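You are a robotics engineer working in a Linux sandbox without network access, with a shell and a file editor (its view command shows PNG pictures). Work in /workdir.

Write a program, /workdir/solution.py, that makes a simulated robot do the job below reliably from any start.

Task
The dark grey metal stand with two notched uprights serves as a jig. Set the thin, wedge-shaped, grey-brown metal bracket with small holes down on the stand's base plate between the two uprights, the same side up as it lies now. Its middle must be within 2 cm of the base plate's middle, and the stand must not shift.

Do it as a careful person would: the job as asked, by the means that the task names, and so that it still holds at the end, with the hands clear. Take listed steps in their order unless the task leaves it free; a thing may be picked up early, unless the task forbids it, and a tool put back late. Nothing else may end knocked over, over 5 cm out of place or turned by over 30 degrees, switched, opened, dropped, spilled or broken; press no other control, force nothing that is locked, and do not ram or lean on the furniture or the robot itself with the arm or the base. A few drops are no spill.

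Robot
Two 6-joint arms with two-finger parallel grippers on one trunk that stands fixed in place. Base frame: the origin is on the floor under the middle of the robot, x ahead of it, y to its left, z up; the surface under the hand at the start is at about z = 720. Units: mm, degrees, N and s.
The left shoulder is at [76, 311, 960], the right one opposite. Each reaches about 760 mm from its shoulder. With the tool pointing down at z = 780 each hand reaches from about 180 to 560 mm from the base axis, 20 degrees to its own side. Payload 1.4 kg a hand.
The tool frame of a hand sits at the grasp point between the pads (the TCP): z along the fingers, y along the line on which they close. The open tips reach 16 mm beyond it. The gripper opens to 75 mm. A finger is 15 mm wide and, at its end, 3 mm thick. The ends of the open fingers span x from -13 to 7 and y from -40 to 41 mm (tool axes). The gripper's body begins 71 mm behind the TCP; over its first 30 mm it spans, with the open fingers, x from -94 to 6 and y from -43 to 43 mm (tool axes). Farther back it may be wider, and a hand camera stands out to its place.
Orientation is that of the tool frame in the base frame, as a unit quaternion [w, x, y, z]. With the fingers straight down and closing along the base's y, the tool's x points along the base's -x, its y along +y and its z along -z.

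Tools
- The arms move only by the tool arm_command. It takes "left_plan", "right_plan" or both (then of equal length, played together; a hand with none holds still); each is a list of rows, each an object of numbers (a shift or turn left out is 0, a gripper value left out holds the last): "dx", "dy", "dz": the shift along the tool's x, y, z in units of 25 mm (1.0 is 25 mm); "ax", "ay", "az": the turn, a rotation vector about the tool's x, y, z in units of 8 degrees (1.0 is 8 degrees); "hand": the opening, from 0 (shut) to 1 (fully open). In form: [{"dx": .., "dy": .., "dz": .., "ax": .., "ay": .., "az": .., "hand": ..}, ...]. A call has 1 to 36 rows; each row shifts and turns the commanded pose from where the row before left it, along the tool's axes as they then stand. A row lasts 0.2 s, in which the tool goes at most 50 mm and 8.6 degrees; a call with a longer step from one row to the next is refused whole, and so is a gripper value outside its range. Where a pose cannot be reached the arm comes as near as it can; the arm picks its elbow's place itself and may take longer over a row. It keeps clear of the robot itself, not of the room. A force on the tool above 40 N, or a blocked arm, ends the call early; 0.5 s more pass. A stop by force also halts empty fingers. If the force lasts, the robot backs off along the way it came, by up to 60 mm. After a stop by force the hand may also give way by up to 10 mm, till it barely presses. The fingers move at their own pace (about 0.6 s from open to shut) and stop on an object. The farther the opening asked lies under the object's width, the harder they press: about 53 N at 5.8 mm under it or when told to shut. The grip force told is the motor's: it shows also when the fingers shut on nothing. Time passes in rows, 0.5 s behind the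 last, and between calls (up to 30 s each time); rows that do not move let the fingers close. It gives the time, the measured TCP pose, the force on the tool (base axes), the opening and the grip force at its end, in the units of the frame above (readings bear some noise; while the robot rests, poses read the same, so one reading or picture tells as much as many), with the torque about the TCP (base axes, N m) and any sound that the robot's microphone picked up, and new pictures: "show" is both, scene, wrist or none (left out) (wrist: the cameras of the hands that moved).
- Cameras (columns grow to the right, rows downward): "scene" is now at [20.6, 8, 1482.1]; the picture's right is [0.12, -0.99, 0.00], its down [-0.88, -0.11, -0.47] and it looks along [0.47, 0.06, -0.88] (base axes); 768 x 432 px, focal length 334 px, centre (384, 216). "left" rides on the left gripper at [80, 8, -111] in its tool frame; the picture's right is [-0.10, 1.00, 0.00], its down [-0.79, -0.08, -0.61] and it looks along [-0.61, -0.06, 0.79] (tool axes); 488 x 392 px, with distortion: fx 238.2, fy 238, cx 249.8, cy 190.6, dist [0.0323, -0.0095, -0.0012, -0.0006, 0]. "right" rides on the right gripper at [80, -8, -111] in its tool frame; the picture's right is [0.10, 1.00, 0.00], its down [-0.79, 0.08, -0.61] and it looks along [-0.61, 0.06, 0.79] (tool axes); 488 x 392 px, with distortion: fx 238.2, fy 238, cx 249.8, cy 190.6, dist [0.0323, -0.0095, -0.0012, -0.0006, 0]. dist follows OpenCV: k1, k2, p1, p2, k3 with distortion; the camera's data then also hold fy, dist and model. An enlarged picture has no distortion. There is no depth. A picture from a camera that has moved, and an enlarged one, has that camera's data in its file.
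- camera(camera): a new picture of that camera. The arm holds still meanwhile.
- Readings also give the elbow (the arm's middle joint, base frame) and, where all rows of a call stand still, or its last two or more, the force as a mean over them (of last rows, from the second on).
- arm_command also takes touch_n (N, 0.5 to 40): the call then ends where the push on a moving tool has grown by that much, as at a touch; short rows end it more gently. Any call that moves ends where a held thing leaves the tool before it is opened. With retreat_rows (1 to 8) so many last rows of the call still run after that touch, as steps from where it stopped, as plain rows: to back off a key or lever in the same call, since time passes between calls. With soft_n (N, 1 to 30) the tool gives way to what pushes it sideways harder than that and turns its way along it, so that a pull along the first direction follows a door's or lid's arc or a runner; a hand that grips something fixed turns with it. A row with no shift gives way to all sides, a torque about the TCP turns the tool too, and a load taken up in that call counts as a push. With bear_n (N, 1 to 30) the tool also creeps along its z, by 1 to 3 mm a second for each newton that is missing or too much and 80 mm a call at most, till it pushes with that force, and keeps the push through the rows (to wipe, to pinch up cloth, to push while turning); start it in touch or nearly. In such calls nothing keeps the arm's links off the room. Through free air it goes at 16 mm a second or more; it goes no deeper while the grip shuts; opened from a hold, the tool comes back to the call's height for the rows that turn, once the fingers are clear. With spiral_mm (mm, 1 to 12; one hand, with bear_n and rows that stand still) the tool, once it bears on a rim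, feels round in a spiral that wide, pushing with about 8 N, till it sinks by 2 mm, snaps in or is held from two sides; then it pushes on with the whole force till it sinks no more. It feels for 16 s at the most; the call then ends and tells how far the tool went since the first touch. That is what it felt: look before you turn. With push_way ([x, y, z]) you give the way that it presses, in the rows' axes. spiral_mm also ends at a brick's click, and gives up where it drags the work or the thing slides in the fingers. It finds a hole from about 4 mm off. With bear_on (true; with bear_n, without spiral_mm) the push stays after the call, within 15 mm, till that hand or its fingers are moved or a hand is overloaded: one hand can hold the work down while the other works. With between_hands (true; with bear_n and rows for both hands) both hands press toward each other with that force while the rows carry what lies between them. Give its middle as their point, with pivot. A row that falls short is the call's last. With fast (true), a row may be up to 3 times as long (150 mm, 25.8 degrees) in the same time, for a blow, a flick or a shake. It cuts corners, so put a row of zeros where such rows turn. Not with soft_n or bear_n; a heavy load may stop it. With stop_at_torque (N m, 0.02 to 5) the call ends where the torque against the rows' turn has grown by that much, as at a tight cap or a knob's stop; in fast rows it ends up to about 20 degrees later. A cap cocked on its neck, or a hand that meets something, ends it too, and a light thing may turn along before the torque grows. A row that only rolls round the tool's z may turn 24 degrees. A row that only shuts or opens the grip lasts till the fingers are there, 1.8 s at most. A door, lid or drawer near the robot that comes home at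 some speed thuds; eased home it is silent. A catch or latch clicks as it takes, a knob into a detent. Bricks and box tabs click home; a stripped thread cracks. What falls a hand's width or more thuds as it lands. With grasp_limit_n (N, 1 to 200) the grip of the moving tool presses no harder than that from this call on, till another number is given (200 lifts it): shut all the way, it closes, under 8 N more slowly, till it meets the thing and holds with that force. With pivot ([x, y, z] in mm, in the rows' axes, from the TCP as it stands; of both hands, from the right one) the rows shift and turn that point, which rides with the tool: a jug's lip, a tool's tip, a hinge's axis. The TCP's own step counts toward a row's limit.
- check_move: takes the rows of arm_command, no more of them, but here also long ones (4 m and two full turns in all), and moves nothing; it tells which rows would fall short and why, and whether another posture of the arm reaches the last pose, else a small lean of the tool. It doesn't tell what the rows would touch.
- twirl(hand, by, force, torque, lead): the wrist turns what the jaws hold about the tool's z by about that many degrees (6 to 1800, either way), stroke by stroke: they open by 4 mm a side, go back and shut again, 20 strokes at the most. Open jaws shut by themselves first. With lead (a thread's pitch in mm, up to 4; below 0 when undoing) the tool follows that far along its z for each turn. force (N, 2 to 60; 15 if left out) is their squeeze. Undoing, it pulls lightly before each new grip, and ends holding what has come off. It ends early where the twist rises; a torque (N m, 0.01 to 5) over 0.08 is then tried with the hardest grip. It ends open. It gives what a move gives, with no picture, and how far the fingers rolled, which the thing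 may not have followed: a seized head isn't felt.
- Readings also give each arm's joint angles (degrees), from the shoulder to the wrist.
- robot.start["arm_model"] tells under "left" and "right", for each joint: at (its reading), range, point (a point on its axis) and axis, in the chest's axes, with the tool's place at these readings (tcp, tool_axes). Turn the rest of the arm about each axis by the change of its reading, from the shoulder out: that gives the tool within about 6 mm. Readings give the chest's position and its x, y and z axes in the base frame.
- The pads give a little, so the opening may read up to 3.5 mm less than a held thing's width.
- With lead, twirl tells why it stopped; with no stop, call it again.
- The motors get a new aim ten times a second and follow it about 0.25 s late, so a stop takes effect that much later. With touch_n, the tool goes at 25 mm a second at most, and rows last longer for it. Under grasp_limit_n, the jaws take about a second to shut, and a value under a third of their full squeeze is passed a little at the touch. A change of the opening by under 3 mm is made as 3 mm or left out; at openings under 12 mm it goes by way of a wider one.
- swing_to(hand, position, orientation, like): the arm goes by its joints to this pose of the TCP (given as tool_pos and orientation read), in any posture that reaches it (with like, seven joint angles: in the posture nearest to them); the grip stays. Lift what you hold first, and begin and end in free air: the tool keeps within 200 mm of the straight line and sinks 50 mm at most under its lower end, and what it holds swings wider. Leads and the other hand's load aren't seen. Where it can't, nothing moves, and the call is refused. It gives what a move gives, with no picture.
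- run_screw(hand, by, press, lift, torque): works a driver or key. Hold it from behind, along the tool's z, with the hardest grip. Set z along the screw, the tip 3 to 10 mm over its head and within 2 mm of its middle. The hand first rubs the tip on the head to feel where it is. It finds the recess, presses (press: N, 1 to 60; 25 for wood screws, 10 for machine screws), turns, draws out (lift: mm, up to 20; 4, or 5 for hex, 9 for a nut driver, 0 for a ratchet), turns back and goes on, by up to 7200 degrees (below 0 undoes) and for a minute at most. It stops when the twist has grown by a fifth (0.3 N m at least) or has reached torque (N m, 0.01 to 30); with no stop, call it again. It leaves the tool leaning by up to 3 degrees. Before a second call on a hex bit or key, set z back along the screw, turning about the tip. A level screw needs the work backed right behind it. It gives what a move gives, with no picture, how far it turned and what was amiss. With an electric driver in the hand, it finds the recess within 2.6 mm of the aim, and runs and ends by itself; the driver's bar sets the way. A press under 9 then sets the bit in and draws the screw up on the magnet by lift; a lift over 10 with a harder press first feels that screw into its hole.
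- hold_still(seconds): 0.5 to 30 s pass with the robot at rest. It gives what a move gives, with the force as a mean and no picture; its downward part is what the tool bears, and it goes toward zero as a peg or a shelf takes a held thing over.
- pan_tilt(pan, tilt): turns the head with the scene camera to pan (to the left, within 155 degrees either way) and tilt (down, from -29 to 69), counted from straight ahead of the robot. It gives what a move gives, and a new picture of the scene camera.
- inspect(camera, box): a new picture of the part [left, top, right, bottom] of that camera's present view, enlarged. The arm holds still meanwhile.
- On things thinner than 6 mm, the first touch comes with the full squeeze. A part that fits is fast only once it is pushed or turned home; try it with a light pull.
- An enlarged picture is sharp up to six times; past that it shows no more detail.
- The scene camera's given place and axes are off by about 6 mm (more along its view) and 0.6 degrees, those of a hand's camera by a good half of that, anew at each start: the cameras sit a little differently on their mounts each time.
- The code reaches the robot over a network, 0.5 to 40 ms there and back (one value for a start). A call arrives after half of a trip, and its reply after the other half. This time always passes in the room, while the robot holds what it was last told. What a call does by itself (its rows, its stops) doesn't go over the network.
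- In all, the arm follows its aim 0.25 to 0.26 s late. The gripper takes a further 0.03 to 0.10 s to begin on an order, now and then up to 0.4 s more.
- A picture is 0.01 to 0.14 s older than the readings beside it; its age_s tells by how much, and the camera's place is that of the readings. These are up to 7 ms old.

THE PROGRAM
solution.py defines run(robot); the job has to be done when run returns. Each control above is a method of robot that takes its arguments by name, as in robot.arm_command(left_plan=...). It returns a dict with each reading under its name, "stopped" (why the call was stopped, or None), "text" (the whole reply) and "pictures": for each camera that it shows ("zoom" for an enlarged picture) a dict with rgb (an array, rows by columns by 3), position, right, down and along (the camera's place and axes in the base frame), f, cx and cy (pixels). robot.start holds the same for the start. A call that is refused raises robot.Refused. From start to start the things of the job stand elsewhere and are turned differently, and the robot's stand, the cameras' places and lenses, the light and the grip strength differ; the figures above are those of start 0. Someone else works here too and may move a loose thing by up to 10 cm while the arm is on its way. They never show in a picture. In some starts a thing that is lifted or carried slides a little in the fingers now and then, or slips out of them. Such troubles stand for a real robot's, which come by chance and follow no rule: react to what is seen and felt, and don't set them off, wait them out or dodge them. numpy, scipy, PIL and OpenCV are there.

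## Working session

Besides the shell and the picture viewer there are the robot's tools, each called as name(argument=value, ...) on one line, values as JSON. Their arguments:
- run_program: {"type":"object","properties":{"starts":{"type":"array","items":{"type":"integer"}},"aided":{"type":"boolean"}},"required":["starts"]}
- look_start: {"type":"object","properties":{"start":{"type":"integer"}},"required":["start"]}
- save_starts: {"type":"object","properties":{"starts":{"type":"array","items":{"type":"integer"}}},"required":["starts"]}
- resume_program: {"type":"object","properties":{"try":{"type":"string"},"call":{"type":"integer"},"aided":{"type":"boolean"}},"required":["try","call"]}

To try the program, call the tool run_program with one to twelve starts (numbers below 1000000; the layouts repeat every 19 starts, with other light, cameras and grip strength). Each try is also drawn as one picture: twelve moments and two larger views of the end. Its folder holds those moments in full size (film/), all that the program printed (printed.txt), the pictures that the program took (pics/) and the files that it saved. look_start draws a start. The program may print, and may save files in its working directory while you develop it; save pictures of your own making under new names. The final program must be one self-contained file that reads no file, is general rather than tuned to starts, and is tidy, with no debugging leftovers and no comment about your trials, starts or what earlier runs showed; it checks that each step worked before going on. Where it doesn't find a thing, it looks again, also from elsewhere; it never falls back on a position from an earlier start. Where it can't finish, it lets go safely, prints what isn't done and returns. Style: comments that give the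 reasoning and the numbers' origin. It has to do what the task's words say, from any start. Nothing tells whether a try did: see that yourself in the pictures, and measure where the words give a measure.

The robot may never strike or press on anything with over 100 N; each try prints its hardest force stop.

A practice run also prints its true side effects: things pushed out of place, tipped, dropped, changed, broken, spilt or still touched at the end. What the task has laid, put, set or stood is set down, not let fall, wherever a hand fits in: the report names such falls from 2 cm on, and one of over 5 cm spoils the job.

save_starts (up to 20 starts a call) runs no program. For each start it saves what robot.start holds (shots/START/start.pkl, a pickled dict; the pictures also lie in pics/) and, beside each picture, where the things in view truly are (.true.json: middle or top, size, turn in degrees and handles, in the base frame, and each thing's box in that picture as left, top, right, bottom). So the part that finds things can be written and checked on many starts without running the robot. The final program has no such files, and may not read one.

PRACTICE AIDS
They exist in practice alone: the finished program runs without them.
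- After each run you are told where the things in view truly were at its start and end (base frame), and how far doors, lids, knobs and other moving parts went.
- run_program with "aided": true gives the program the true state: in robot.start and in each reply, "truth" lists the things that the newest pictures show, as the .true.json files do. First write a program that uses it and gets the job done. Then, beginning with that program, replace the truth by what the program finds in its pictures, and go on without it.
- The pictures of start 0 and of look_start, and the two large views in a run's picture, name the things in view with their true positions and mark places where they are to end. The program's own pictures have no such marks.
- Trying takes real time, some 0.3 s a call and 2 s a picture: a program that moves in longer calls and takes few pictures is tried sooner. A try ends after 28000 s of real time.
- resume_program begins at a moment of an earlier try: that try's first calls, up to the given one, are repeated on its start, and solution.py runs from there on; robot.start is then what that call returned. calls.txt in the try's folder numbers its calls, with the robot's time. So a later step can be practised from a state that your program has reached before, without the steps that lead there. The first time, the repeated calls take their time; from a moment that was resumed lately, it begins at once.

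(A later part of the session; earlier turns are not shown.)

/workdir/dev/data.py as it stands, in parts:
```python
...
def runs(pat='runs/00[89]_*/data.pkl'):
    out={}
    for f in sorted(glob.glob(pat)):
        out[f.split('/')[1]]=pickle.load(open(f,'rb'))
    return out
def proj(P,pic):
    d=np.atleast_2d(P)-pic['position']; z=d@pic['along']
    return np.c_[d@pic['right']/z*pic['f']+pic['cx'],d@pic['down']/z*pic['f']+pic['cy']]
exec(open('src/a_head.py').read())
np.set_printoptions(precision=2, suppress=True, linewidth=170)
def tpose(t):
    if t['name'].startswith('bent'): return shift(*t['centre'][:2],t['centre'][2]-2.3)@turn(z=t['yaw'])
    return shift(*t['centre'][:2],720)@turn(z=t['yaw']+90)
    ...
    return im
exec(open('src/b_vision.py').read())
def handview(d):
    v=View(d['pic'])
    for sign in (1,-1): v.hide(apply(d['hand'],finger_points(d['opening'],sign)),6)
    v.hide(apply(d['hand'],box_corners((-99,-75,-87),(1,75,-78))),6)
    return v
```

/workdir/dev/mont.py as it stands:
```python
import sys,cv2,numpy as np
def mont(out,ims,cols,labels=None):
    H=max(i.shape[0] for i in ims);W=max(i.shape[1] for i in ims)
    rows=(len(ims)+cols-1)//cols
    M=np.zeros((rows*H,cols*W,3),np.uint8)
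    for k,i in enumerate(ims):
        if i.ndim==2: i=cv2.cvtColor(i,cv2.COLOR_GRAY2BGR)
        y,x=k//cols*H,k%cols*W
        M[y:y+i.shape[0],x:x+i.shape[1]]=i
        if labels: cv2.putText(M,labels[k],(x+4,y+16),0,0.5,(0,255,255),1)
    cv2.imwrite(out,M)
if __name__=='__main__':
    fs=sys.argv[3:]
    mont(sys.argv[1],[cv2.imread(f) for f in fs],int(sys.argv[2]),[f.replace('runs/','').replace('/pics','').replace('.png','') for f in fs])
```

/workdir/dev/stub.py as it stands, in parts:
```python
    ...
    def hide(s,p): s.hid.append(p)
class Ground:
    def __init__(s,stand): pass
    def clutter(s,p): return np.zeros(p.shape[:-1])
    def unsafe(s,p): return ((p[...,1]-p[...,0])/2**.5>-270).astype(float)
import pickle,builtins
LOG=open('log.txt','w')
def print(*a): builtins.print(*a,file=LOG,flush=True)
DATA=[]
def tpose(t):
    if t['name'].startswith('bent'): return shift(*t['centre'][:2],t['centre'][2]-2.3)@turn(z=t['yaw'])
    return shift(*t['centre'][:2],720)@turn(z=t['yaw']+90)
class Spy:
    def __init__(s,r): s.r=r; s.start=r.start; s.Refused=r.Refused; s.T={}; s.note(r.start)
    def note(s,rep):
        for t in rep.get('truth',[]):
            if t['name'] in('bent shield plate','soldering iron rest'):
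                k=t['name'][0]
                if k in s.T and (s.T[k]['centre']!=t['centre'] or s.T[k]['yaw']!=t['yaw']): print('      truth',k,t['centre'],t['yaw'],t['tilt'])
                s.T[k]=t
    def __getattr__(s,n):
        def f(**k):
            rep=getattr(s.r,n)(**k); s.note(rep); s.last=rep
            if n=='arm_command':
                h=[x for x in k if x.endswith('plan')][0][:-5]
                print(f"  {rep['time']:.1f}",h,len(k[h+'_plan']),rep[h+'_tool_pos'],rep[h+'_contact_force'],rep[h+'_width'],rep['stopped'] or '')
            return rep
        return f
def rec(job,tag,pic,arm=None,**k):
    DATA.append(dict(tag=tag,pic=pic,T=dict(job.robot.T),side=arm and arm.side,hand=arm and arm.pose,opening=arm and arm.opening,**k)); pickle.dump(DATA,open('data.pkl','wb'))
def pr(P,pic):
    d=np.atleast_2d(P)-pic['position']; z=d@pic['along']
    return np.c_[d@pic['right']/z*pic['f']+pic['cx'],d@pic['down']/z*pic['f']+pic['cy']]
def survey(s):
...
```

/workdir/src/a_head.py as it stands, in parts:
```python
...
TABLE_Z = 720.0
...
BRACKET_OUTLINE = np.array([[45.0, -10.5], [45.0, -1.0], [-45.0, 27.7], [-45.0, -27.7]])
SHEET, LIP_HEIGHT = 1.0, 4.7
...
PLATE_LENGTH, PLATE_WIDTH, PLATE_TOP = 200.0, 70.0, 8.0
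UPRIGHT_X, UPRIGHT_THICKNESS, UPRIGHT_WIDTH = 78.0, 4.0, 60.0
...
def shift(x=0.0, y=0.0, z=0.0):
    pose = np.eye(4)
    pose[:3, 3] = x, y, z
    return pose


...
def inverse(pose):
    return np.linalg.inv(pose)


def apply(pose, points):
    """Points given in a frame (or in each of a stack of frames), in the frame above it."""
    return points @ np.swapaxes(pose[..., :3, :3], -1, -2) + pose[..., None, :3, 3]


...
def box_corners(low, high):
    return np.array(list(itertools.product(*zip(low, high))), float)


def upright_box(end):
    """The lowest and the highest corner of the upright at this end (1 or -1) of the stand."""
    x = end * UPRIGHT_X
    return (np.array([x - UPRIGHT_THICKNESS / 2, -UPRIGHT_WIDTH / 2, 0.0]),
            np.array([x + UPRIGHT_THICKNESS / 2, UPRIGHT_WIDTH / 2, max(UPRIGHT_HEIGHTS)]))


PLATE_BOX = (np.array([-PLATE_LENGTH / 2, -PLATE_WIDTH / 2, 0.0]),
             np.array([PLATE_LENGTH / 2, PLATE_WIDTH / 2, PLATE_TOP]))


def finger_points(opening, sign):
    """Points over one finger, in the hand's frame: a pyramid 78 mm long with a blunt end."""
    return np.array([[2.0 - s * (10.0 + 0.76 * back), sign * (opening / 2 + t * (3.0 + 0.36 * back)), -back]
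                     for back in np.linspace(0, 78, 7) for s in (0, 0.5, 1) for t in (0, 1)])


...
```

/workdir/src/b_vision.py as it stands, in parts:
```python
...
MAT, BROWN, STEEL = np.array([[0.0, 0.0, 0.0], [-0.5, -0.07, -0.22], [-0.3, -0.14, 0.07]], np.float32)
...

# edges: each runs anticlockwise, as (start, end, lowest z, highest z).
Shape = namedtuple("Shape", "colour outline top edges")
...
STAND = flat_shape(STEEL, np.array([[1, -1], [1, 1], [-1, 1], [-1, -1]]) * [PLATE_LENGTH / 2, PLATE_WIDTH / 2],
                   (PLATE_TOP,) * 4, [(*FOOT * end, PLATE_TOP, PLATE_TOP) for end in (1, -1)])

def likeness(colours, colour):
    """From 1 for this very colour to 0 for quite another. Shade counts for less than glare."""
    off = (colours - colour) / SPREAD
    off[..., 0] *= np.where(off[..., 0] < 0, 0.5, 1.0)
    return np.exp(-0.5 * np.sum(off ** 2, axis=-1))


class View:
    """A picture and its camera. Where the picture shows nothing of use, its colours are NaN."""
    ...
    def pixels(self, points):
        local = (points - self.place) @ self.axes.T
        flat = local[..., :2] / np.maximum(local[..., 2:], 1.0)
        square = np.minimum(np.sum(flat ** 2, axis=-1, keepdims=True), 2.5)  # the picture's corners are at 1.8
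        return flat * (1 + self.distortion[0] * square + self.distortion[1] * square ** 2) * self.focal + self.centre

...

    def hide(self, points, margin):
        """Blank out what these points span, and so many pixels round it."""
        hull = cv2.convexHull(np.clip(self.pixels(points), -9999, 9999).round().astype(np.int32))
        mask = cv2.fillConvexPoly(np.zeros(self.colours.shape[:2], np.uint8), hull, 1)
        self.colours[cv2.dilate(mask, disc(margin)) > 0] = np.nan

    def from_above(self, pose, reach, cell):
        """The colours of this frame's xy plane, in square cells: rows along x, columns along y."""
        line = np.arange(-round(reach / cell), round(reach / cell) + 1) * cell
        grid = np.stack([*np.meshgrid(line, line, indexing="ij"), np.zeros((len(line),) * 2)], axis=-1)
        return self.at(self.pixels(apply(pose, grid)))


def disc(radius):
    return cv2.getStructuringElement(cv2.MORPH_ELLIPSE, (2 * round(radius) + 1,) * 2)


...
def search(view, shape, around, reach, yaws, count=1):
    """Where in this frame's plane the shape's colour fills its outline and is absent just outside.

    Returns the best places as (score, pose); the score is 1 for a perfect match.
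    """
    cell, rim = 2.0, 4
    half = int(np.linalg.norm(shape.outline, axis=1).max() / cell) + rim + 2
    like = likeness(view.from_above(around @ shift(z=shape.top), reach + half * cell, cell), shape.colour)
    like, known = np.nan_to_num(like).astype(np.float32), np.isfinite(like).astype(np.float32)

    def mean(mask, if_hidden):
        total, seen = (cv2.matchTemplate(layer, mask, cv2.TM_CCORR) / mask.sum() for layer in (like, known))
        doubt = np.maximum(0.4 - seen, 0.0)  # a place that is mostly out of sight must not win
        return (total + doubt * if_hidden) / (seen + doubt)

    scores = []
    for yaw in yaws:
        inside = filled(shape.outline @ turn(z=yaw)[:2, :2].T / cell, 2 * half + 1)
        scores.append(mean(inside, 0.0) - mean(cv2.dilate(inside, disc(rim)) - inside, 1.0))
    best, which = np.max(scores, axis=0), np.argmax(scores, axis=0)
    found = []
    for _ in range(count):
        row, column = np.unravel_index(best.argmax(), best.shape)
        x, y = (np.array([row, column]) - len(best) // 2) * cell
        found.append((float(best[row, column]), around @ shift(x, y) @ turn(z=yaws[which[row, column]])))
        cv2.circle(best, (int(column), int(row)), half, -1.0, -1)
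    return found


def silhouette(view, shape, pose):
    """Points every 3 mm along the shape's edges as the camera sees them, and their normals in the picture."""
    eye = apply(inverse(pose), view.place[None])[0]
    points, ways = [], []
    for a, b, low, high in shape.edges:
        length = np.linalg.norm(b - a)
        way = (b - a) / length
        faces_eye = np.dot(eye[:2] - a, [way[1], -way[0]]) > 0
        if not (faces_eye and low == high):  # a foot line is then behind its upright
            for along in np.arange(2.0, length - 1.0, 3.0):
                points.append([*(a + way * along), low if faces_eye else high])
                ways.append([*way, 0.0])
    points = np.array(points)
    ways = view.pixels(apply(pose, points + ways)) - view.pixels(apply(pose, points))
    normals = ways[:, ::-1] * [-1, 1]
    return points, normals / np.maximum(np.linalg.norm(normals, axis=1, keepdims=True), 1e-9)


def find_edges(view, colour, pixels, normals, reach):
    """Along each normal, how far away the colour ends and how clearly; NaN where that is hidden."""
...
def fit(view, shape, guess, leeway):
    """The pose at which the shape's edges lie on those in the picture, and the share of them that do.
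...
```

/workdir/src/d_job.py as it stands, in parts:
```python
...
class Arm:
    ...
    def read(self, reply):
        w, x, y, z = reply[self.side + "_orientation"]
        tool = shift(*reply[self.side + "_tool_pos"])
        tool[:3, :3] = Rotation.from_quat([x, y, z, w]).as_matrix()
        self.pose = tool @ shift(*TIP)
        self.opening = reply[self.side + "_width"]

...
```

View /workdir/v/o.png

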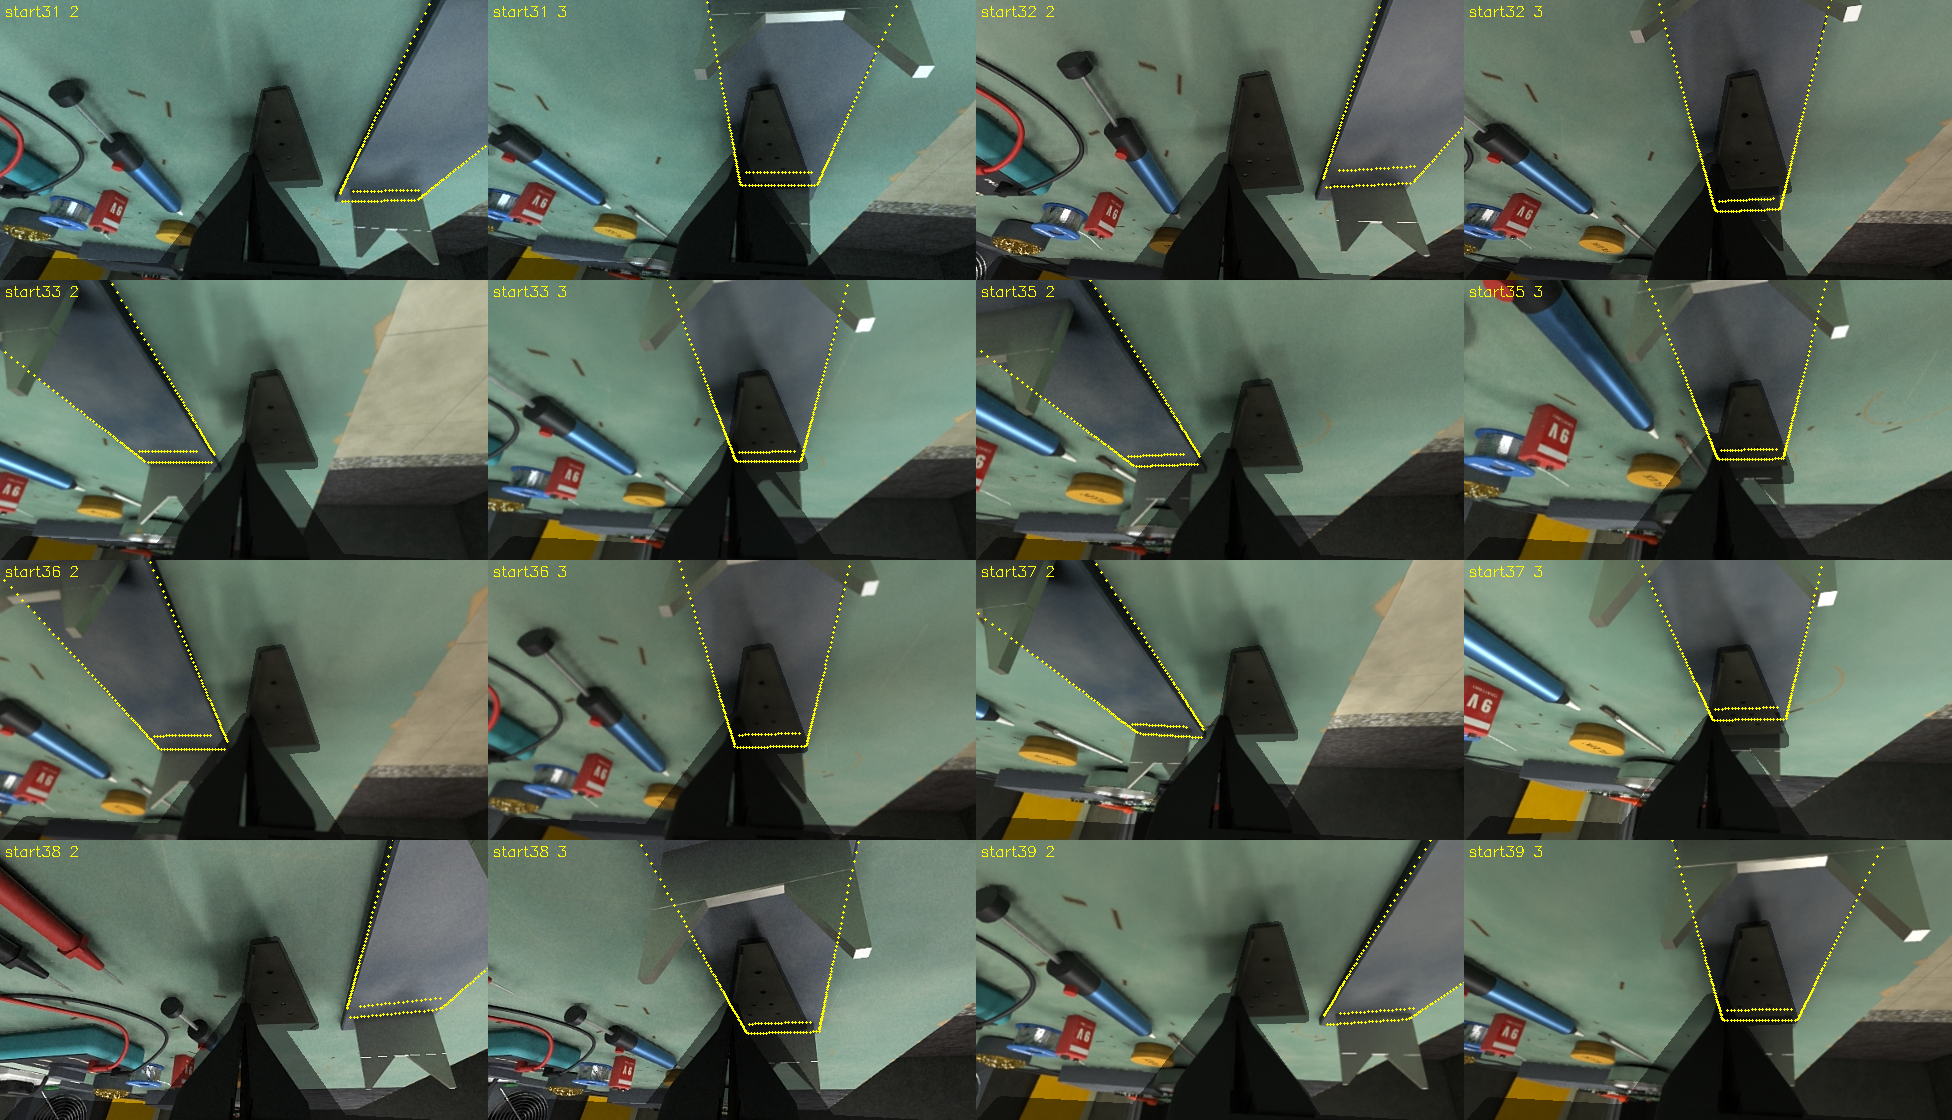

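```bash
cd /workdir && cat > dev/cal2.py <<'E'
import sys,time; sys.path.insert(0,'dev')
from data import *
R=runs()
res=[[] for _ in range(6)]
B=STAND
for k,D in R.items():
    d=D[3]; v=View(d['pic']); ts=tpose(d['T']['s'])
    b,qs=fit(v,STAND,search(v,STAND,ts,40,[0])[0][1],(15,15,.1,.1,.1,8))
    for e in range(5):
        one=Shape(BROWN,None,1,[B.edges[e]]); p,n=silhouette(v,one,b); px=v.pixels(apply(b,p))
        o,st=find_edges(v,STEEL,px,n,6)
        a_,b_=B.edges[e][:2]; w=(b_-a_)/np.linalg.norm(b_-a_); nn=np.r_[w[1],-w[0],0]
        sc=np.sum((v.pixels(apply(b,p+nn))-px)*n,1)
        res[e].append((np.median((o/sc)[st>1]) if (st>1).any() else np.nan,(st>1).mean(),p[0,2]))
for e in range(5): print(e,B.edges[e][:2],np.nanmean(res[e],0),np.nanstd(res[e],0))
d=[d for d in R['009_start35'] if d['tag']=='grip']
ims=[cv2.resize(x['pic']['rgb'][:240,:,::-1],None,fx=2,fy=2,interpolation=cv2.INTER_CUBIC) for x in d[1:]]
mont('v/o.png',ims,2)
E
python3 dev/cal2.py
```

```text
0 (array([100., -35.]), array([100.,  35.])) [-0.66  0.9   8.  ] [1.35 0.11 0.  ]
1 (array([100.,  35.]), array([-100.,   35.])) [-0.18  1.    0.  ] [0.19 0.01 0.  ]
2 (array([-100.,   35.]), array([-100.,  -35.])) [-0.27  0.81  1.  ] [1.13 0.2  2.65]
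3 (array([-100.,  -35.]), array([100., -35.])) [-1.19  0.86  8.  ] [0.74 0.03 0.  ]
4 (array([ 76., -30.]), array([76., 30.])) [2.36 0.   8.  ] [1.57 0.01 0.  ]
```

View /workdir/v/o.png

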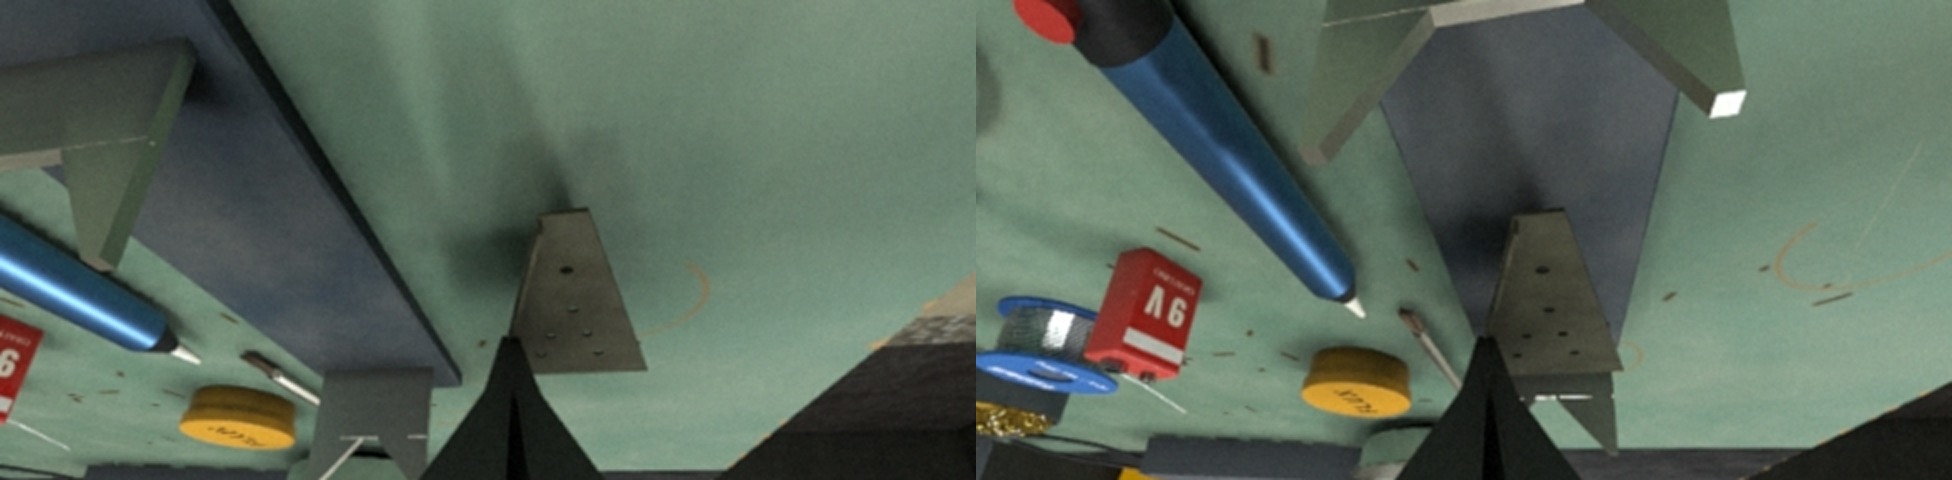

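```bash
cd /workdir && python3 - <<'E'
s=open('src/b_vision.py').read()
old=s[s.index("# edges: each runs"):s.index("def likeness")]
new='''Shape = namedtuple("Shape", "colour outline heights")  # heights: of the outline's edges in turn
RECTANGLE = np.array([[0.5, -0.5], [0.5, 0.5], [-0.5, 0.5], [-0.5, -0.5]])
BRACKET = Shape(BROWN, BRACKET_OUTLINE, (SHEET, LIP_HEIGHT, SHEET, SHEET))
# The uprights mirror their surroundings, so the stand is told by its plate. The head sees all of
# that; a hand's camera looks from so low that it sees only the bay between the uprights.
PLATE = Shape(STEEL, RECTANGLE * [PLATE_LENGTH, PLATE_WIDTH], (PLATE_TOP,) * 4)
BAY = Shape(STEEL, RECTANGLE * [2 * UPRIGHT_X - UPRIGHT_THICKNESS, PLATE_WIDTH], (PLATE_TOP,) * 4)


'''
s=s.replace(old,new).replace("shape.top","shape.heights[0]")
old=s[s.index("    for a, b, low, high in shape.edges:"):s.index("    points = np.array(points)")]
new='''    for a, b, height in zip(shape.outline, np.roll(shape.outline, -1, axis=0), shape.heights):
        length = np.linalg.norm(b - a)
        way = (b - a) / length
        faces_eye = np.dot(eye[:2] - a, [way[1], -way[0]]) > 0
        for along in np.arange(2.0, length - 1.0, 3.0):
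            points.append([*(a + way * along), 0.0 if faces_eye else height])
            ways.append([*way, 0.0])
'''
s=s.replace(old,new)
open('src/b_vision.py','w').write(s)
E
cat > dev/tv5.py <<'E'
import sys,time; sys.path.insert(0,'dev')
from data import *
R=runs()
rng=np.random.default_rng(1)
def rv(p): return Rotation.from_matrix(p[:3,:3]).as_rotvec(degrees=True)
E=[[],[]]
for k,D in R.items():
    n=0
    for i,d in enumerate(D):
        if d['tag'] not in('grip',): continue
        n+=1
        if n==1: continue
        v=handview(d); tb=tpose(d['T']['b']); ts=tpose(d['T']['s'])
        sc,c=search(v,BRACKET,tb,20,np.arange(-12,13,4))[0]
        b,q=fit(v,BRACKET,c,(10,10,8,4,4,6))
        v.hide(apply(b,np.array([[*p,z] for p in BRACKET_OUTLINE for z in (0,LIP_HEIGHT)])),3)
        g=shift(*rng.normal(0,4,2))@shift(*(b-tb)[:3,3])@ts
        Y=np.arange(-6,7,3)
        sc,c=search(v,BAY,g,20,Y)[0]
        sc2,c2=search(v,BAY,g,100,Y)[0]
        neg=[search(v,BAY,g@shift(*w),20,Y)[0][0] for w in ((-70,0),(70,0),(0,50),(0,-50))]
        l=inverse(g)@c; l[0,3]=0
        s,qs=fit(v,BAY,g@l,(5,6,4,3,3,3))
        T=(inverse(ts)@tb)[:3,3]; E[n-2].append((inverse(s)@b)[:3,3]-T)
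        print(k[4:],n,'%.2f'%sc,(inverse(g)@c)[:2,3].round(0),'%.2f'%sc2,(inverse(g)@c2)[:2,3].round(0),np.array(neg),'q%.2f'%qs,E[n-2][-1].round(1),rv(inverse(ts)@s).round(1))
for e in E: print(np.mean(e,0),np.std(e,0))
E
python3 dev/tv5.py
```

```text
start20 2 0.67 [12.  0.] 0.67 [12.  0.] [0.34 0.55 0.2  0.05] q0.69 [-3.9 -4.9 -3.8] [-1.5 -1.3 -0.5]
start20 3 0.67 [20.  4.] 0.69 [22.  4.] [0.5  0.37 0.3  0.03] q0.73 [ 3.5 -1.7  1.9] [ 0.  -1.4 -1.1]
start21 2 0.69 [8. 4.] 0.69 [8. 4.] [0.42 0.52 0.22 0.04] q0.69 [-0.5 -5.5 -2.2] [-0.4 -0.8 -2.7]
start21 3 0.63 [20. -4.] 0.65 [22. -4.] [0.45 0.31 0.22 0.03] q0.69 [-0.2 -1.   3.3] [-0.   0.6 -2.2]
start22 2 0.59 [-16.   2.] 0.59 [-16.   2.] [0.39 0.33 0.19 0.05] q0.63 [-5.2  0.6 -1.6] [ 2.1  1.1 -2.4]
start22 3 0.62 [-2.  2.] 0.62 [-2.  2.] [0.54 0.41 0.21 0.01] q0.87 [-2.8 -0.8  6.8] [ 0.4  1.8 -2.2]
start23 2 0.66 [-6. -2.] 0.66 [-6. -2.] [0.33 0.45 0.17 0.12] q0.70 [-0.3 -4.4 -2.1] [-2.9  1.4  0.7]
start23 3 0.71 [ 2. -4.] 0.72 [-32.  -4.] [0.69 0.16 0.12 0.18] q0.93 [-1.4  0.9  5. ] [0.4 2.  1.1]
start24 2 0.63 [-8.  0.] 0.63 [-8.  0.] [0.46 0.35 0.16 0.11] q0.71 [-5.5  2.3 -0.1] [ 0.   3.6 -0.4]
start24 3 0.57 [ 6. -2.] 0.57 [22. -2.] [0.46 0.41 0.16 0.07] q0.79 [0.3 0.5 3.9] [0.6 3.4 0.5]
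start25 2 0.63 [-8.  4.] 0.63 [-8.  4.] [0.43 0.37 0.19 0.04] q0.67 [-3.7 -1.1 -8.2] [ 4.3  0.7 -0.2]
start25 3 0.60 [12.  2.] 0.60 [12.  2.] [0.54 0.28 0.21 0.02] q0.84 [-7.5 -0.1  6.9] [ 0.9  1.5 -0.3]
start26 2 0.73 [16. -2.] 0.73 [16. -2.] [0.29 0.57 0.19 0.1 ] q0.64 [ 8.2 -3.1 -1.6] [-1.5 -0.7  2.8]
start26 3 0.74 [10.  0.] 0.74 [10.  0.] [0.63 0.4  0.28 0.06] q0.82 [ 2.  -0.3  2.5] [-0.1 -1.8  1.9]
start27 2 0.67 [-2. -4.] 0.67 [-2. -4.] [0.47 0.48 0.1  0.1 ] q0.64 [-5.8 -2.1 -3.5] [-4.5  0.5  2.6]
start27 3 0.69 [8. 6.] 0.69 [8. 6.] [0.58 0.37 0.35 0.03] q0.71 [-2.1 -0.   4.3] [-0.5 -1.9 -0.1]
start28 2 0.61 [-2. -6.] 0.61 [-2. -6.] [0.4  0.39 0.06 0.15] q0.60 [-8.4  1.8  0.1] [ 1.7 -0.7 -3.3]
start28 3 0.65 [12. -2.] 0.65 [12. -2.] [0.56 0.21 0.19 0.05] q0.82 [-3.2 -0.3  3.9] [-0.  -0.8 -2.3]
start29 2 0.68 [4. 4.] 0.68 [4. 4.] [ 0.16  0.49  0.2  -0.  ] q0.70 [ 7.4 -5.  -3.8] [-2.3  0.3 -2.5]
start29 3 0.62 [16.  0.] 0.62 [16.  0.] [0.55 0.19 0.16 0.09] q0.83 [-2.3 -1.6  4.3] [-0.   2.6 -1.4]
start30 2 0.61 [10.  2.] 0.61 [10.  2.] [0.42 0.42 0.13 0.08] q0.75 [ 1.3  0.6 -2.9] [ 3.2 -1.5 -2.3]
start30 3 0.67 [-4.  4.] 0.67 [-4.  4.] [0.61 0.31 0.22 0.05] q0.93 [ 3.7 -0.8  3.5] [ 0.  -1.4 -1.7]
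start31 2 0.47 [20.  0.] 0.54 [32.  0.] [0.26 0.51 0.07 0.04] q0.63 [ 0.7 -2.6 -0.6] [ 0.8 -0.7 -0.3]
start31 3 0.72 [16.  2.] 0.72 [16.  2.] [0.58 0.44 0.3  0.  ] q0.78 [ 3.3 -1.2  1.8] [-0.3 -2.9 -3.6]
start32 2 0.64 [2. 2.] 0.64 [2. 2.] [0.32 0.47 0.21 0.1 ] q0.74 [-4.8 -2.6 -0. ] [ 1.3  0.8 -0.2]
start32 3 0.75 [-20.   6.] 0.75 [-20.   6.] [0.73 0.2  0.19 0.12] q0.94 [ 0.7 -2.3  3.8] [-0.1  1.5 -1.3]
start33 2 0.65 [6. 2.] 0.65 [6. 2.] [0.46 0.4  0.19 0.08] q0.67 [-3.7  1.7  0.5] [ 0.2  1.  -2. ]
start33 3 0.69 [16.  4.] 0.69 [16.  4.] [0.62 0.33 0.26 0.03] q0.86 [-0.3  1.   4.5] [ 0.4  1.4 -1.4]
start35 2 0.61 [12.  0.] 0.61 [12.  0.] [0.4  0.41 0.17 0.13] q0.64 [-0.6  2.6  0.9] [-1.2  1.2  0.5]
start35 3 0.62 [20. -4.] 0.62 [20. -4.] [0.56 0.32 0.15 0.08] q0.83 [3.1 2.  8.9] [0.9 2.1 0.5]
start36 2 0.69 [6. 2.] 0.69 [6. 2.] [0.48 0.45 0.12 0.11] q0.70 [-3.5  3.2 -2.6] [ 3.5 -2.7 -0.2]
start36 3 0.72 [18.  0.] 0.72 [18.  0.] [0.66 0.33 0.23 0.05] q0.87 [6.5 0.  5.4] [ 0.1 -0.9 -1.5]
start37 2 0.63 [-4.  4.] 0.63 [-4.  4.] [0.45 0.4  0.2  0.04] q0.77 [ 0.2  1.1 -2.4] [2.5 0.6 0.3]
start37 3 0.65 [16. -4.] 0.65 [16. -4.] [0.58 0.34 0.18 0.04] q0.88 [-3.2  1.3  6.8] [1.  0.7 0.9]
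start38 2 0.51 [-0. -6.] 0.51 [-0. -6.] [0.31 0.4  0.02 0.15] q0.60 [-7.8 -1.8 -2.8] [-3.4  0.3  6. ]
start38 3 0.63 [16.  6.] 0.63 [16.  6.] [0.4  0.41 0.32 0.04] q0.62 [-2.3  1.6  1.9] [ 0.2 -2.8  4.5]
start39 2 0.67 [12. -4.] 0.67 [12. -4.] [0.19 0.55 0.15 0.12] q0.65 [-0.9 -4.3 -5.1] [-2.7 -0.8 -0.6]
start39 3 0.64 [14. -2.] 0.64 [14. -2.] [0.49 0.26 0.23 0.03] q0.74 [-2.4 -0.7  3.4] [-0.3 -1.6 -1.3]
start40 2 0.50 [20.  4.] 0.50 [20.  4.] [ 0.09  0.44  0.16 -0.02] q0.56 [ 6.6 -5.4 -2. ] [-0.5  0.6 -1.2]
start40 3 0.53 [20.  0.] 0.55 [24.  2.] [0.37 0.22 0.21 0.04] q0.68 [ 1.8 -2.3  4.7] [-0.2 -0.1 -2.2]
start41 2 0.56 [4. 4.] 0.56 [4. 4.] [0.35 0.33 0.22 0.05] q0.56 [-4.4  1.7  1.4] [ 0.9  1.8 -2.5]
start41 3 0.54 [16.  0.] 0.60 [32. -2.] [0.38 0.49 0.21 0.01] q0.70 [ 6.5 -1.4  6. ] [ 0.2  2.1 -2.3]
start42 2 0.62 [-14.   0.] 0.62 [-14.   0.] [0.36 0.38 0.17 0.09] q0.77 [-6.4 -4.9 -1.7] [-2.8  2.2  1.2]
start42 3 0.69 [12. -4.] 0.69 [12. -4.] [0.67 0.15 0.12 0.15] q0.91 [0.9 0.8 5.4] [0.3 1.8 0.9]
[-1.87 -1.46 -2.01] [4.54 2.94 2.13]
[ 0.22 -0.29  4.49] [3.34 1.19 1.78]
```

```bash
cd /workdir && cat > dev/tv6.py <<'E'
import sys,time; sys.path.insert(0,'dev')
from data import *
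R=runs()
rng=np.random.default_rng(1)
def rv(p): return Rotation.from_matrix(p[:3,:3]).as_rotvec(degrees=True)
E=[]
for k,D in R.items():
    G=[d for d in D if d['tag']=='grip']
    if len(G)<3: continue
    d=G[1]
    v=handview(d); tb=tpose(d['T']['b']); ts=tpose(d['T']['s'])
    sc,c=search(v,BRACKET,tb,20,np.arange(-12,13,4))[0]
    b,q=fit(v,BRACKET,c,(10,10,8,4,4,6))
    v.hide(apply(b,np.array([[*p,z] for p in BRACKET_OUTLINE for z in (0,LIP_HEIGHT)])),3)
    T=(inverse(ts)@tb)[:3,3]; row=[]
    for slope in (0,1):
        err=b@inverse(tb) if slope else shift(*(b-tb)[:3,3])
        g=shift(*rng.normal(0,20,2))@err@ts
        sc,c=search(v,BAY,g,100,np.arange(-6,7,3))[0]
        s,qs=fit(v,BAY,c,(15,8,4,2,2,3))
        s,qs=fit(v,BAY,s,(15,8,4,2,2,3))
        e=inverse(b@inverse(tb)@ts)@s
        row.append(e[:3,3]); print(k[4:] if not slope else '','%.2f q%.2f'%(sc,qs),e[:3,3].round(1),rv(e).round(1),end='')
    E.append(row); print()
print(np.mean(E,0),np.std(E,0))
E
python3 dev/tv6.py
```

```text
start20 0.67 q0.70 [11.7  6.1  0. ] [-0.  -1.3  1.3] 0.64 q0.71 [12.2  5.9  0.4] [ 0.2 -0.8  1.4]
start21 0.68 q0.71 [6.9 6.1 1.4] [ 0.5 -1.   0.7] 0.63 q0.73 [8.8 6.3 1.4] [ 0.8 -0.4  1.1]
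start22 0.59 q0.70 [ 1.1 -0.3 -2.5] [ 1.7 -2.1 -0.4] 0.61 q0.64 [11.5 -1.3 -3.1] [ 1.  -1.2 -1.2]
start23 0.66 q0.71 [ 3.5  3.8 -3.2] [-1.4 -2.2  0.2] 0.67 q0.72 [ 6.1  3.6 -2.5] [-1.  -0.3  1.2]
start24 0.62 q0.78 [ 0.4 -1.9  0.4] [ 0.2 -0.8  0. ] 0.63 q0.71 [10.4 -4.3 -1.5] [-1.   0.4 -1.1]
start25 0.63 q0.78 [ 3.5 -0.7 -2.2] [ 1.7 -2.1  0.1] 0.63 q0.69 [ 8.1 -1.1 -2.5] [ 1.5 -1.3 -0.6]
start26 0.72 q0.68 [ 8.1  3.7 -2.2] [-0.8 -1.3  1.8] 0.73 q0.73 [ 7.7  3.3 -1.6] [-0.5 -0.9  1.7]
start27 0.68 q0.64 [12.9  3.5 -5.8] [-2.5 -0.1  3.8] 0.68 q0.63 [12.3  3.4 -5.8] [-2.4  0.   3.9]
start28 0.61 q0.60 [ 9.9 -1.5 -3.8] [ 1.4 -2.3 -0.3] 0.61 q0.59 [ 7.5 -1.4 -3.7] [ 1.5 -2.5 -0.2]
start29 0.69 q0.69 [ 3.2  5.3 -0.6] [-0.7 -4.2  0.1] 0.65 q0.70 [9.8 5.2 0.7] [ 0.3 -0.8  2.1]
start30 0.61 q0.64 [ 9.7 -1.7 -4. ] [ 1.2 -2.  -0.5] 0.63 q0.63 [11.5 -1.9 -4.2] [ 1.  -1.9 -0.6]
start31 0.53 q0.68 [13.3  4.   3. ] [ 1.1 -2.2  3.6] 0.51 q0.66 [34.1  5.   4.5] [ 0.5 -2.7  2.1]
start32 0.65 q0.73 [3.5 3.5 3.8] [ 1.2 -3.5  2. ] 0.55 q0.70 [7.7 3.7 4.7] [ 2.  -0.8  3.3]
start33 0.65 q0.68 [ 6.8 -1.7 -1.3] [ 0.3 -1.7  0.1] 0.66 q0.67 [ 7.6 -2.1 -1.6] [ 0.  -1.5 -0.1]
start35 0.61 q0.62 [ 8.1 -2.5  2.3] [-0.7 -0.9 -0.1] 0.60 q0.62 [11.  -3.1  1.8] [-1.1 -0.6 -0.3]
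start36 0.69 q0.72 [18.4 -2.2 -4. ] [ 2.  -5.2  2.6] 0.70 q0.72 [18.7 -2.7 -4.7] [ 1.4 -5.   2.4]
start37 0.63 q0.72 [ 3.9 -1.3 -2.8] [ 1.7 -2.  -0.6] 0.65 q0.66 [10.  -2.6 -3.8] [ 0.9 -1.3 -1.2]
start38 0.51 q0.61 [14.5  2.5 -5.9] [-1.7  1.4  1.7] 0.51 q0.64 [13.   2.5 -6.4] [-2.   0.4  1.5]
start39 0.68 q0.70 [12.8  5.9 -0.7] [-0.6 -1.4  1.6] 0.65 q0.73 [14.7  5.8 -0.2] [-0.4 -0.5  2.2]
start40 0.50 q0.61 [8.9 6.3 0.5] [-0.1 -2.2  1.3] 0.46 q0.56 [13.2  6.4  1. ] [ 0.4 -0.4  2.4]
start41 0.55 q0.56 [ 5.7 -1.2 -3. ] [ 1.1 -1.4 -0.4] 0.60 q0.57 [13.8 -2.6 -4.1] [ 0.  -0.3 -1.2]
start42 0.62 q0.76 [ 3.6  3.9 -3.8] [-1.8 -2.8  0.2] 0.61 q0.77 [ 7.4  4.1 -3.3] [-1.1 -0.5  1.2]
[[ 7.74  1.79 -1.56]
 [11.69  1.46 -1.57]] [[4.66 3.18 2.63]
 [5.7  3.62 2.98]]
```

```bash
cd /workdir && python3 - <<'E'
s=open('src/b_vision.py').read()
old=s[s.index("    def hide(self"):s.index("    def from_above")]
new='''    def cover(self, points, margin, colour=np.nan):
        """Blank out, or paint over, what these points span and so many pixels round it."""
        hull = cv2.convexHull(np.clip(self.pixels(points), -9999, 9999).round().astype(np.int32))
        mask = cv2.fillConvexPoly(np.zeros(self.colours.shape[:2], np.uint8), hull, 1)
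        self.colours[cv2.dilate(mask, disc(margin)) > 0] = colour

    def box_round(self, points):
        """The part of the picture that holds these points, as inspect takes it."""
        pixels = np.clip(self.pixels(points), 0, self.colours.shape[1::-1])
        return [int(side) for side in (*pixels.min(axis=0), *pixels.max(axis=0))]

'''
s=s.replace(old,new)
s+='''

class Ground:
    """A map of the mat: how far each place is from its rim and from the loose things on it."""

    CELL = 2.0

    def __init__(self, view, stand, bracket):
        _, parts, sizes, _ = cv2.connectedComponentsWithStats(self.green(view))
        largest = parts == 1 + sizes[1:, cv2.CC_STAT_AREA].argmax()
        mat = cv2.fillConvexPoly(np.zeros(parts.shape, np.uint8), cv2.convexHull(np.argwhere(largest)[:, ::-1]), 1)
        for box in (PLATE_BOX, upright_box(1), upright_box(-1)):
            view.cover(apply(stand, box_corners(*box)), 6, MAT)
        view.cover(apply(bracket, BRACKET_CORNERS), 6, MAT)
        loose = cv2.erode(mat, disc(6)) > self.green(view)  # the rim itself is worn and stained
        self.rim, self.things = (cv2.distanceTransform(np.uint8(mask), cv2.DIST_L2, 5) * self.CELL
                                 for mask in (mat, ~loose))

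    def green(self, view):
        """Where the mat shows. The median takes out specks and stains under 5 mm wide."""
        return cv2.medianBlur(np.uint8(likeness(view.from_above(WORK_AREA, WORK_REACH, self.CELL), MAT) > 0.2), 5)

    def cells(self, points):
        cells = np.round((points[..., :2] - WORK_AREA[:2, 3]) / self.CELL).astype(int) + len(self.rim) // 2
        return tuple(np.moveaxis(np.clip(cells, 0, len(self.rim) - 1), -1, 0))

    def to_rim(self, points):
        return self.rim[self.cells(points)]

    def to_things(self, points):
        return self.things[self.cells(points)]
'''
open('src/b_vision.py','w').write(s)
s=open('src/a_head.py').read()
s=s.replace('''

def finger_points''','''
BRACKET_CORNERS = np.array([[*corner, z] for corner in BRACKET_OUTLINE for z in (0.0, LIP_HEIGHT)])
# The middle and the half width of the square that holds all that the hands can reach on the table.
WORK_AREA, WORK_REACH = shift(480.0, 0.0, TABLE_Z), 400.0


def finger_points''').replace("PLATE_TOP]))\n\nBRACKET_CORNERS","PLATE_TOP]))\nBRACKET_CORNERS")
open('src/a_head.py','w').write(s)
s=open('dev/data.py').read().replace('v.hide(','v.cover(')
open('dev/data.py','w').write(s)
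E
cat > dev/tg.py <<'E'
import sys,time; sys.path.insert(0,'dev')
from data import *
R=runs()
ims=[];lab=[]
FLAT=(15,15,.1,.1,.1,8)
for k,D in list(R.items())[:20]:
    v=View(D[1]['pic'])
    s,_=fit(v,PLATE,search(v,PLATE,WORK_AREA,350,np.arange(0,180,6))[0][1],FLAT)
    B=search(v,BRACKET,WORK_AREA,350,np.arange(0,360,10),3)
    F=[fit(v,BRACKET,b[1],FLAT) for b in B]; print(k,_,[(round(b[0],2),round(f[1],2)) for b,f in zip(B,F)])
    g=Ground(v,s,F[0][0])
    pic=D[1]['pic']; line=np.arange(-200,201)*2.
    X,Y=np.meshgrid(line+480,line,indexing='ij')
    uv=proj(np.c_[X.ravel(),Y.ravel(),np.full(X.size,720)],pic).reshape(*X.shape,2).astype(np.float32)
    t=cv2.remap(pic['rgb'],uv[...,0],uv[...,1],cv2.INTER_LINEAR)[:,:,::-1].copy()
    t[g.rim==0]//=3; t[g.things==0]=(255,0,255)
    ims.append(t[::-1,::-1][30:350].copy());lab.append(k)
mont('v/o.png',ims,5,lab)
E
python3 dev/tg.py
```

```text
008_start19 0.6235955056179775 [(0.74, np.float64(0.95)), (0.38, np.float64(0.27)), (0.35, np.float64(0.58))]
008_start20 0.8202247191011236 [(0.73, np.float64(0.95)), (0.41, np.float64(0.58)), (0.35, np.float64(0.35))]
008_start21 0.7584269662921348 [(0.75, np.float64(0.95)), (0.37, np.float64(0.49)), (0.29, np.float64(0.43))]
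008_start22 0.6235955056179775 [(0.71, np.float64(0.94)), (0.4, np.float64(0.34)), (0.28, np.float64(0.38))]
008_start23 0.4887640449438202 [(0.71, np.float64(0.95)), (0.36, np.float64(0.58)), (0.29, np.float64(0.17))]
008_start24 0.7303370786516854 [(0.74, np.float64(0.98)), (0.41, np.float64(0.38)), (0.26, np.float64(0.41))]
008_start25 0.6235955056179775 [(0.72, np.float64(0.96)), (0.34, np.float64(0.48)), (0.22, np.float64(0.16))]
008_start26 0.8780487804878049 [(0.72, np.float64(0.98)), (0.38, np.float64(0.28)), (0.37, np.float64(0.56))]
008_start27 0.5 [(0.73, np.float64(0.96)), (0.48, np.float64(0.27)), (0.43, np.float64(0.55))]
008_start28 0.6235955056179775 [(0.72, np.float64(0.96)), (0.44, np.float64(0.27)), (0.41, np.float64(0.49))]
008_start29 0.7471910112359551 [(0.76, np.float64(0.98)), (0.37, np.float64(0.56)), (0.29, np.float64(0.42))]
008_start30 0.7134831460674157 [(0.7, np.float64(0.91)), (0.38, np.float64(0.55)), (0.23, np.float64(0.39))]
009_start31 0.6235955056179775 [(0.72, np.float64(0.96)), (0.41, np.float64(0.59)), (0.24, np.float64(0.42))]
009_start32 0.8876404494382022 [(0.73, np.float64(0.96)), (0.38, np.float64(0.55)), (0.3, np.float64(0.4))]
009_start33 0.4887640449438202 [(0.72, np.float64(0.95)), (0.43, np.float64(0.49)), (0.29, np.float64(0.46))]
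009_start34 0.4943820224719101 [(0.71, np.float64(0.95)), (0.29, np.float64(0.56)), (0.22, np.float64(0.18))]
009_start35 0.5955056179775281 [(0.73, np.float64(0.96)), (0.39, np.float64(0.21)), (0.35, np.float64(0.58))]
009_start36 0.702247191011236 [(0.74, np.float64(0.96)), (0.41, np.float64(0.57)), (0.26, np.float64(0.38))]
009_start37 0.4887640449438202 [(0.73, np.float64(0.93)), (0.33, np.float64(0.49)), (0.25, np.float64(0.44))]
009_start38 0.6235955056179775 [(0.73, np.float64(0.94)), (0.28, np.float64(0.51)), (0.21, np.float64(0.37))]
```

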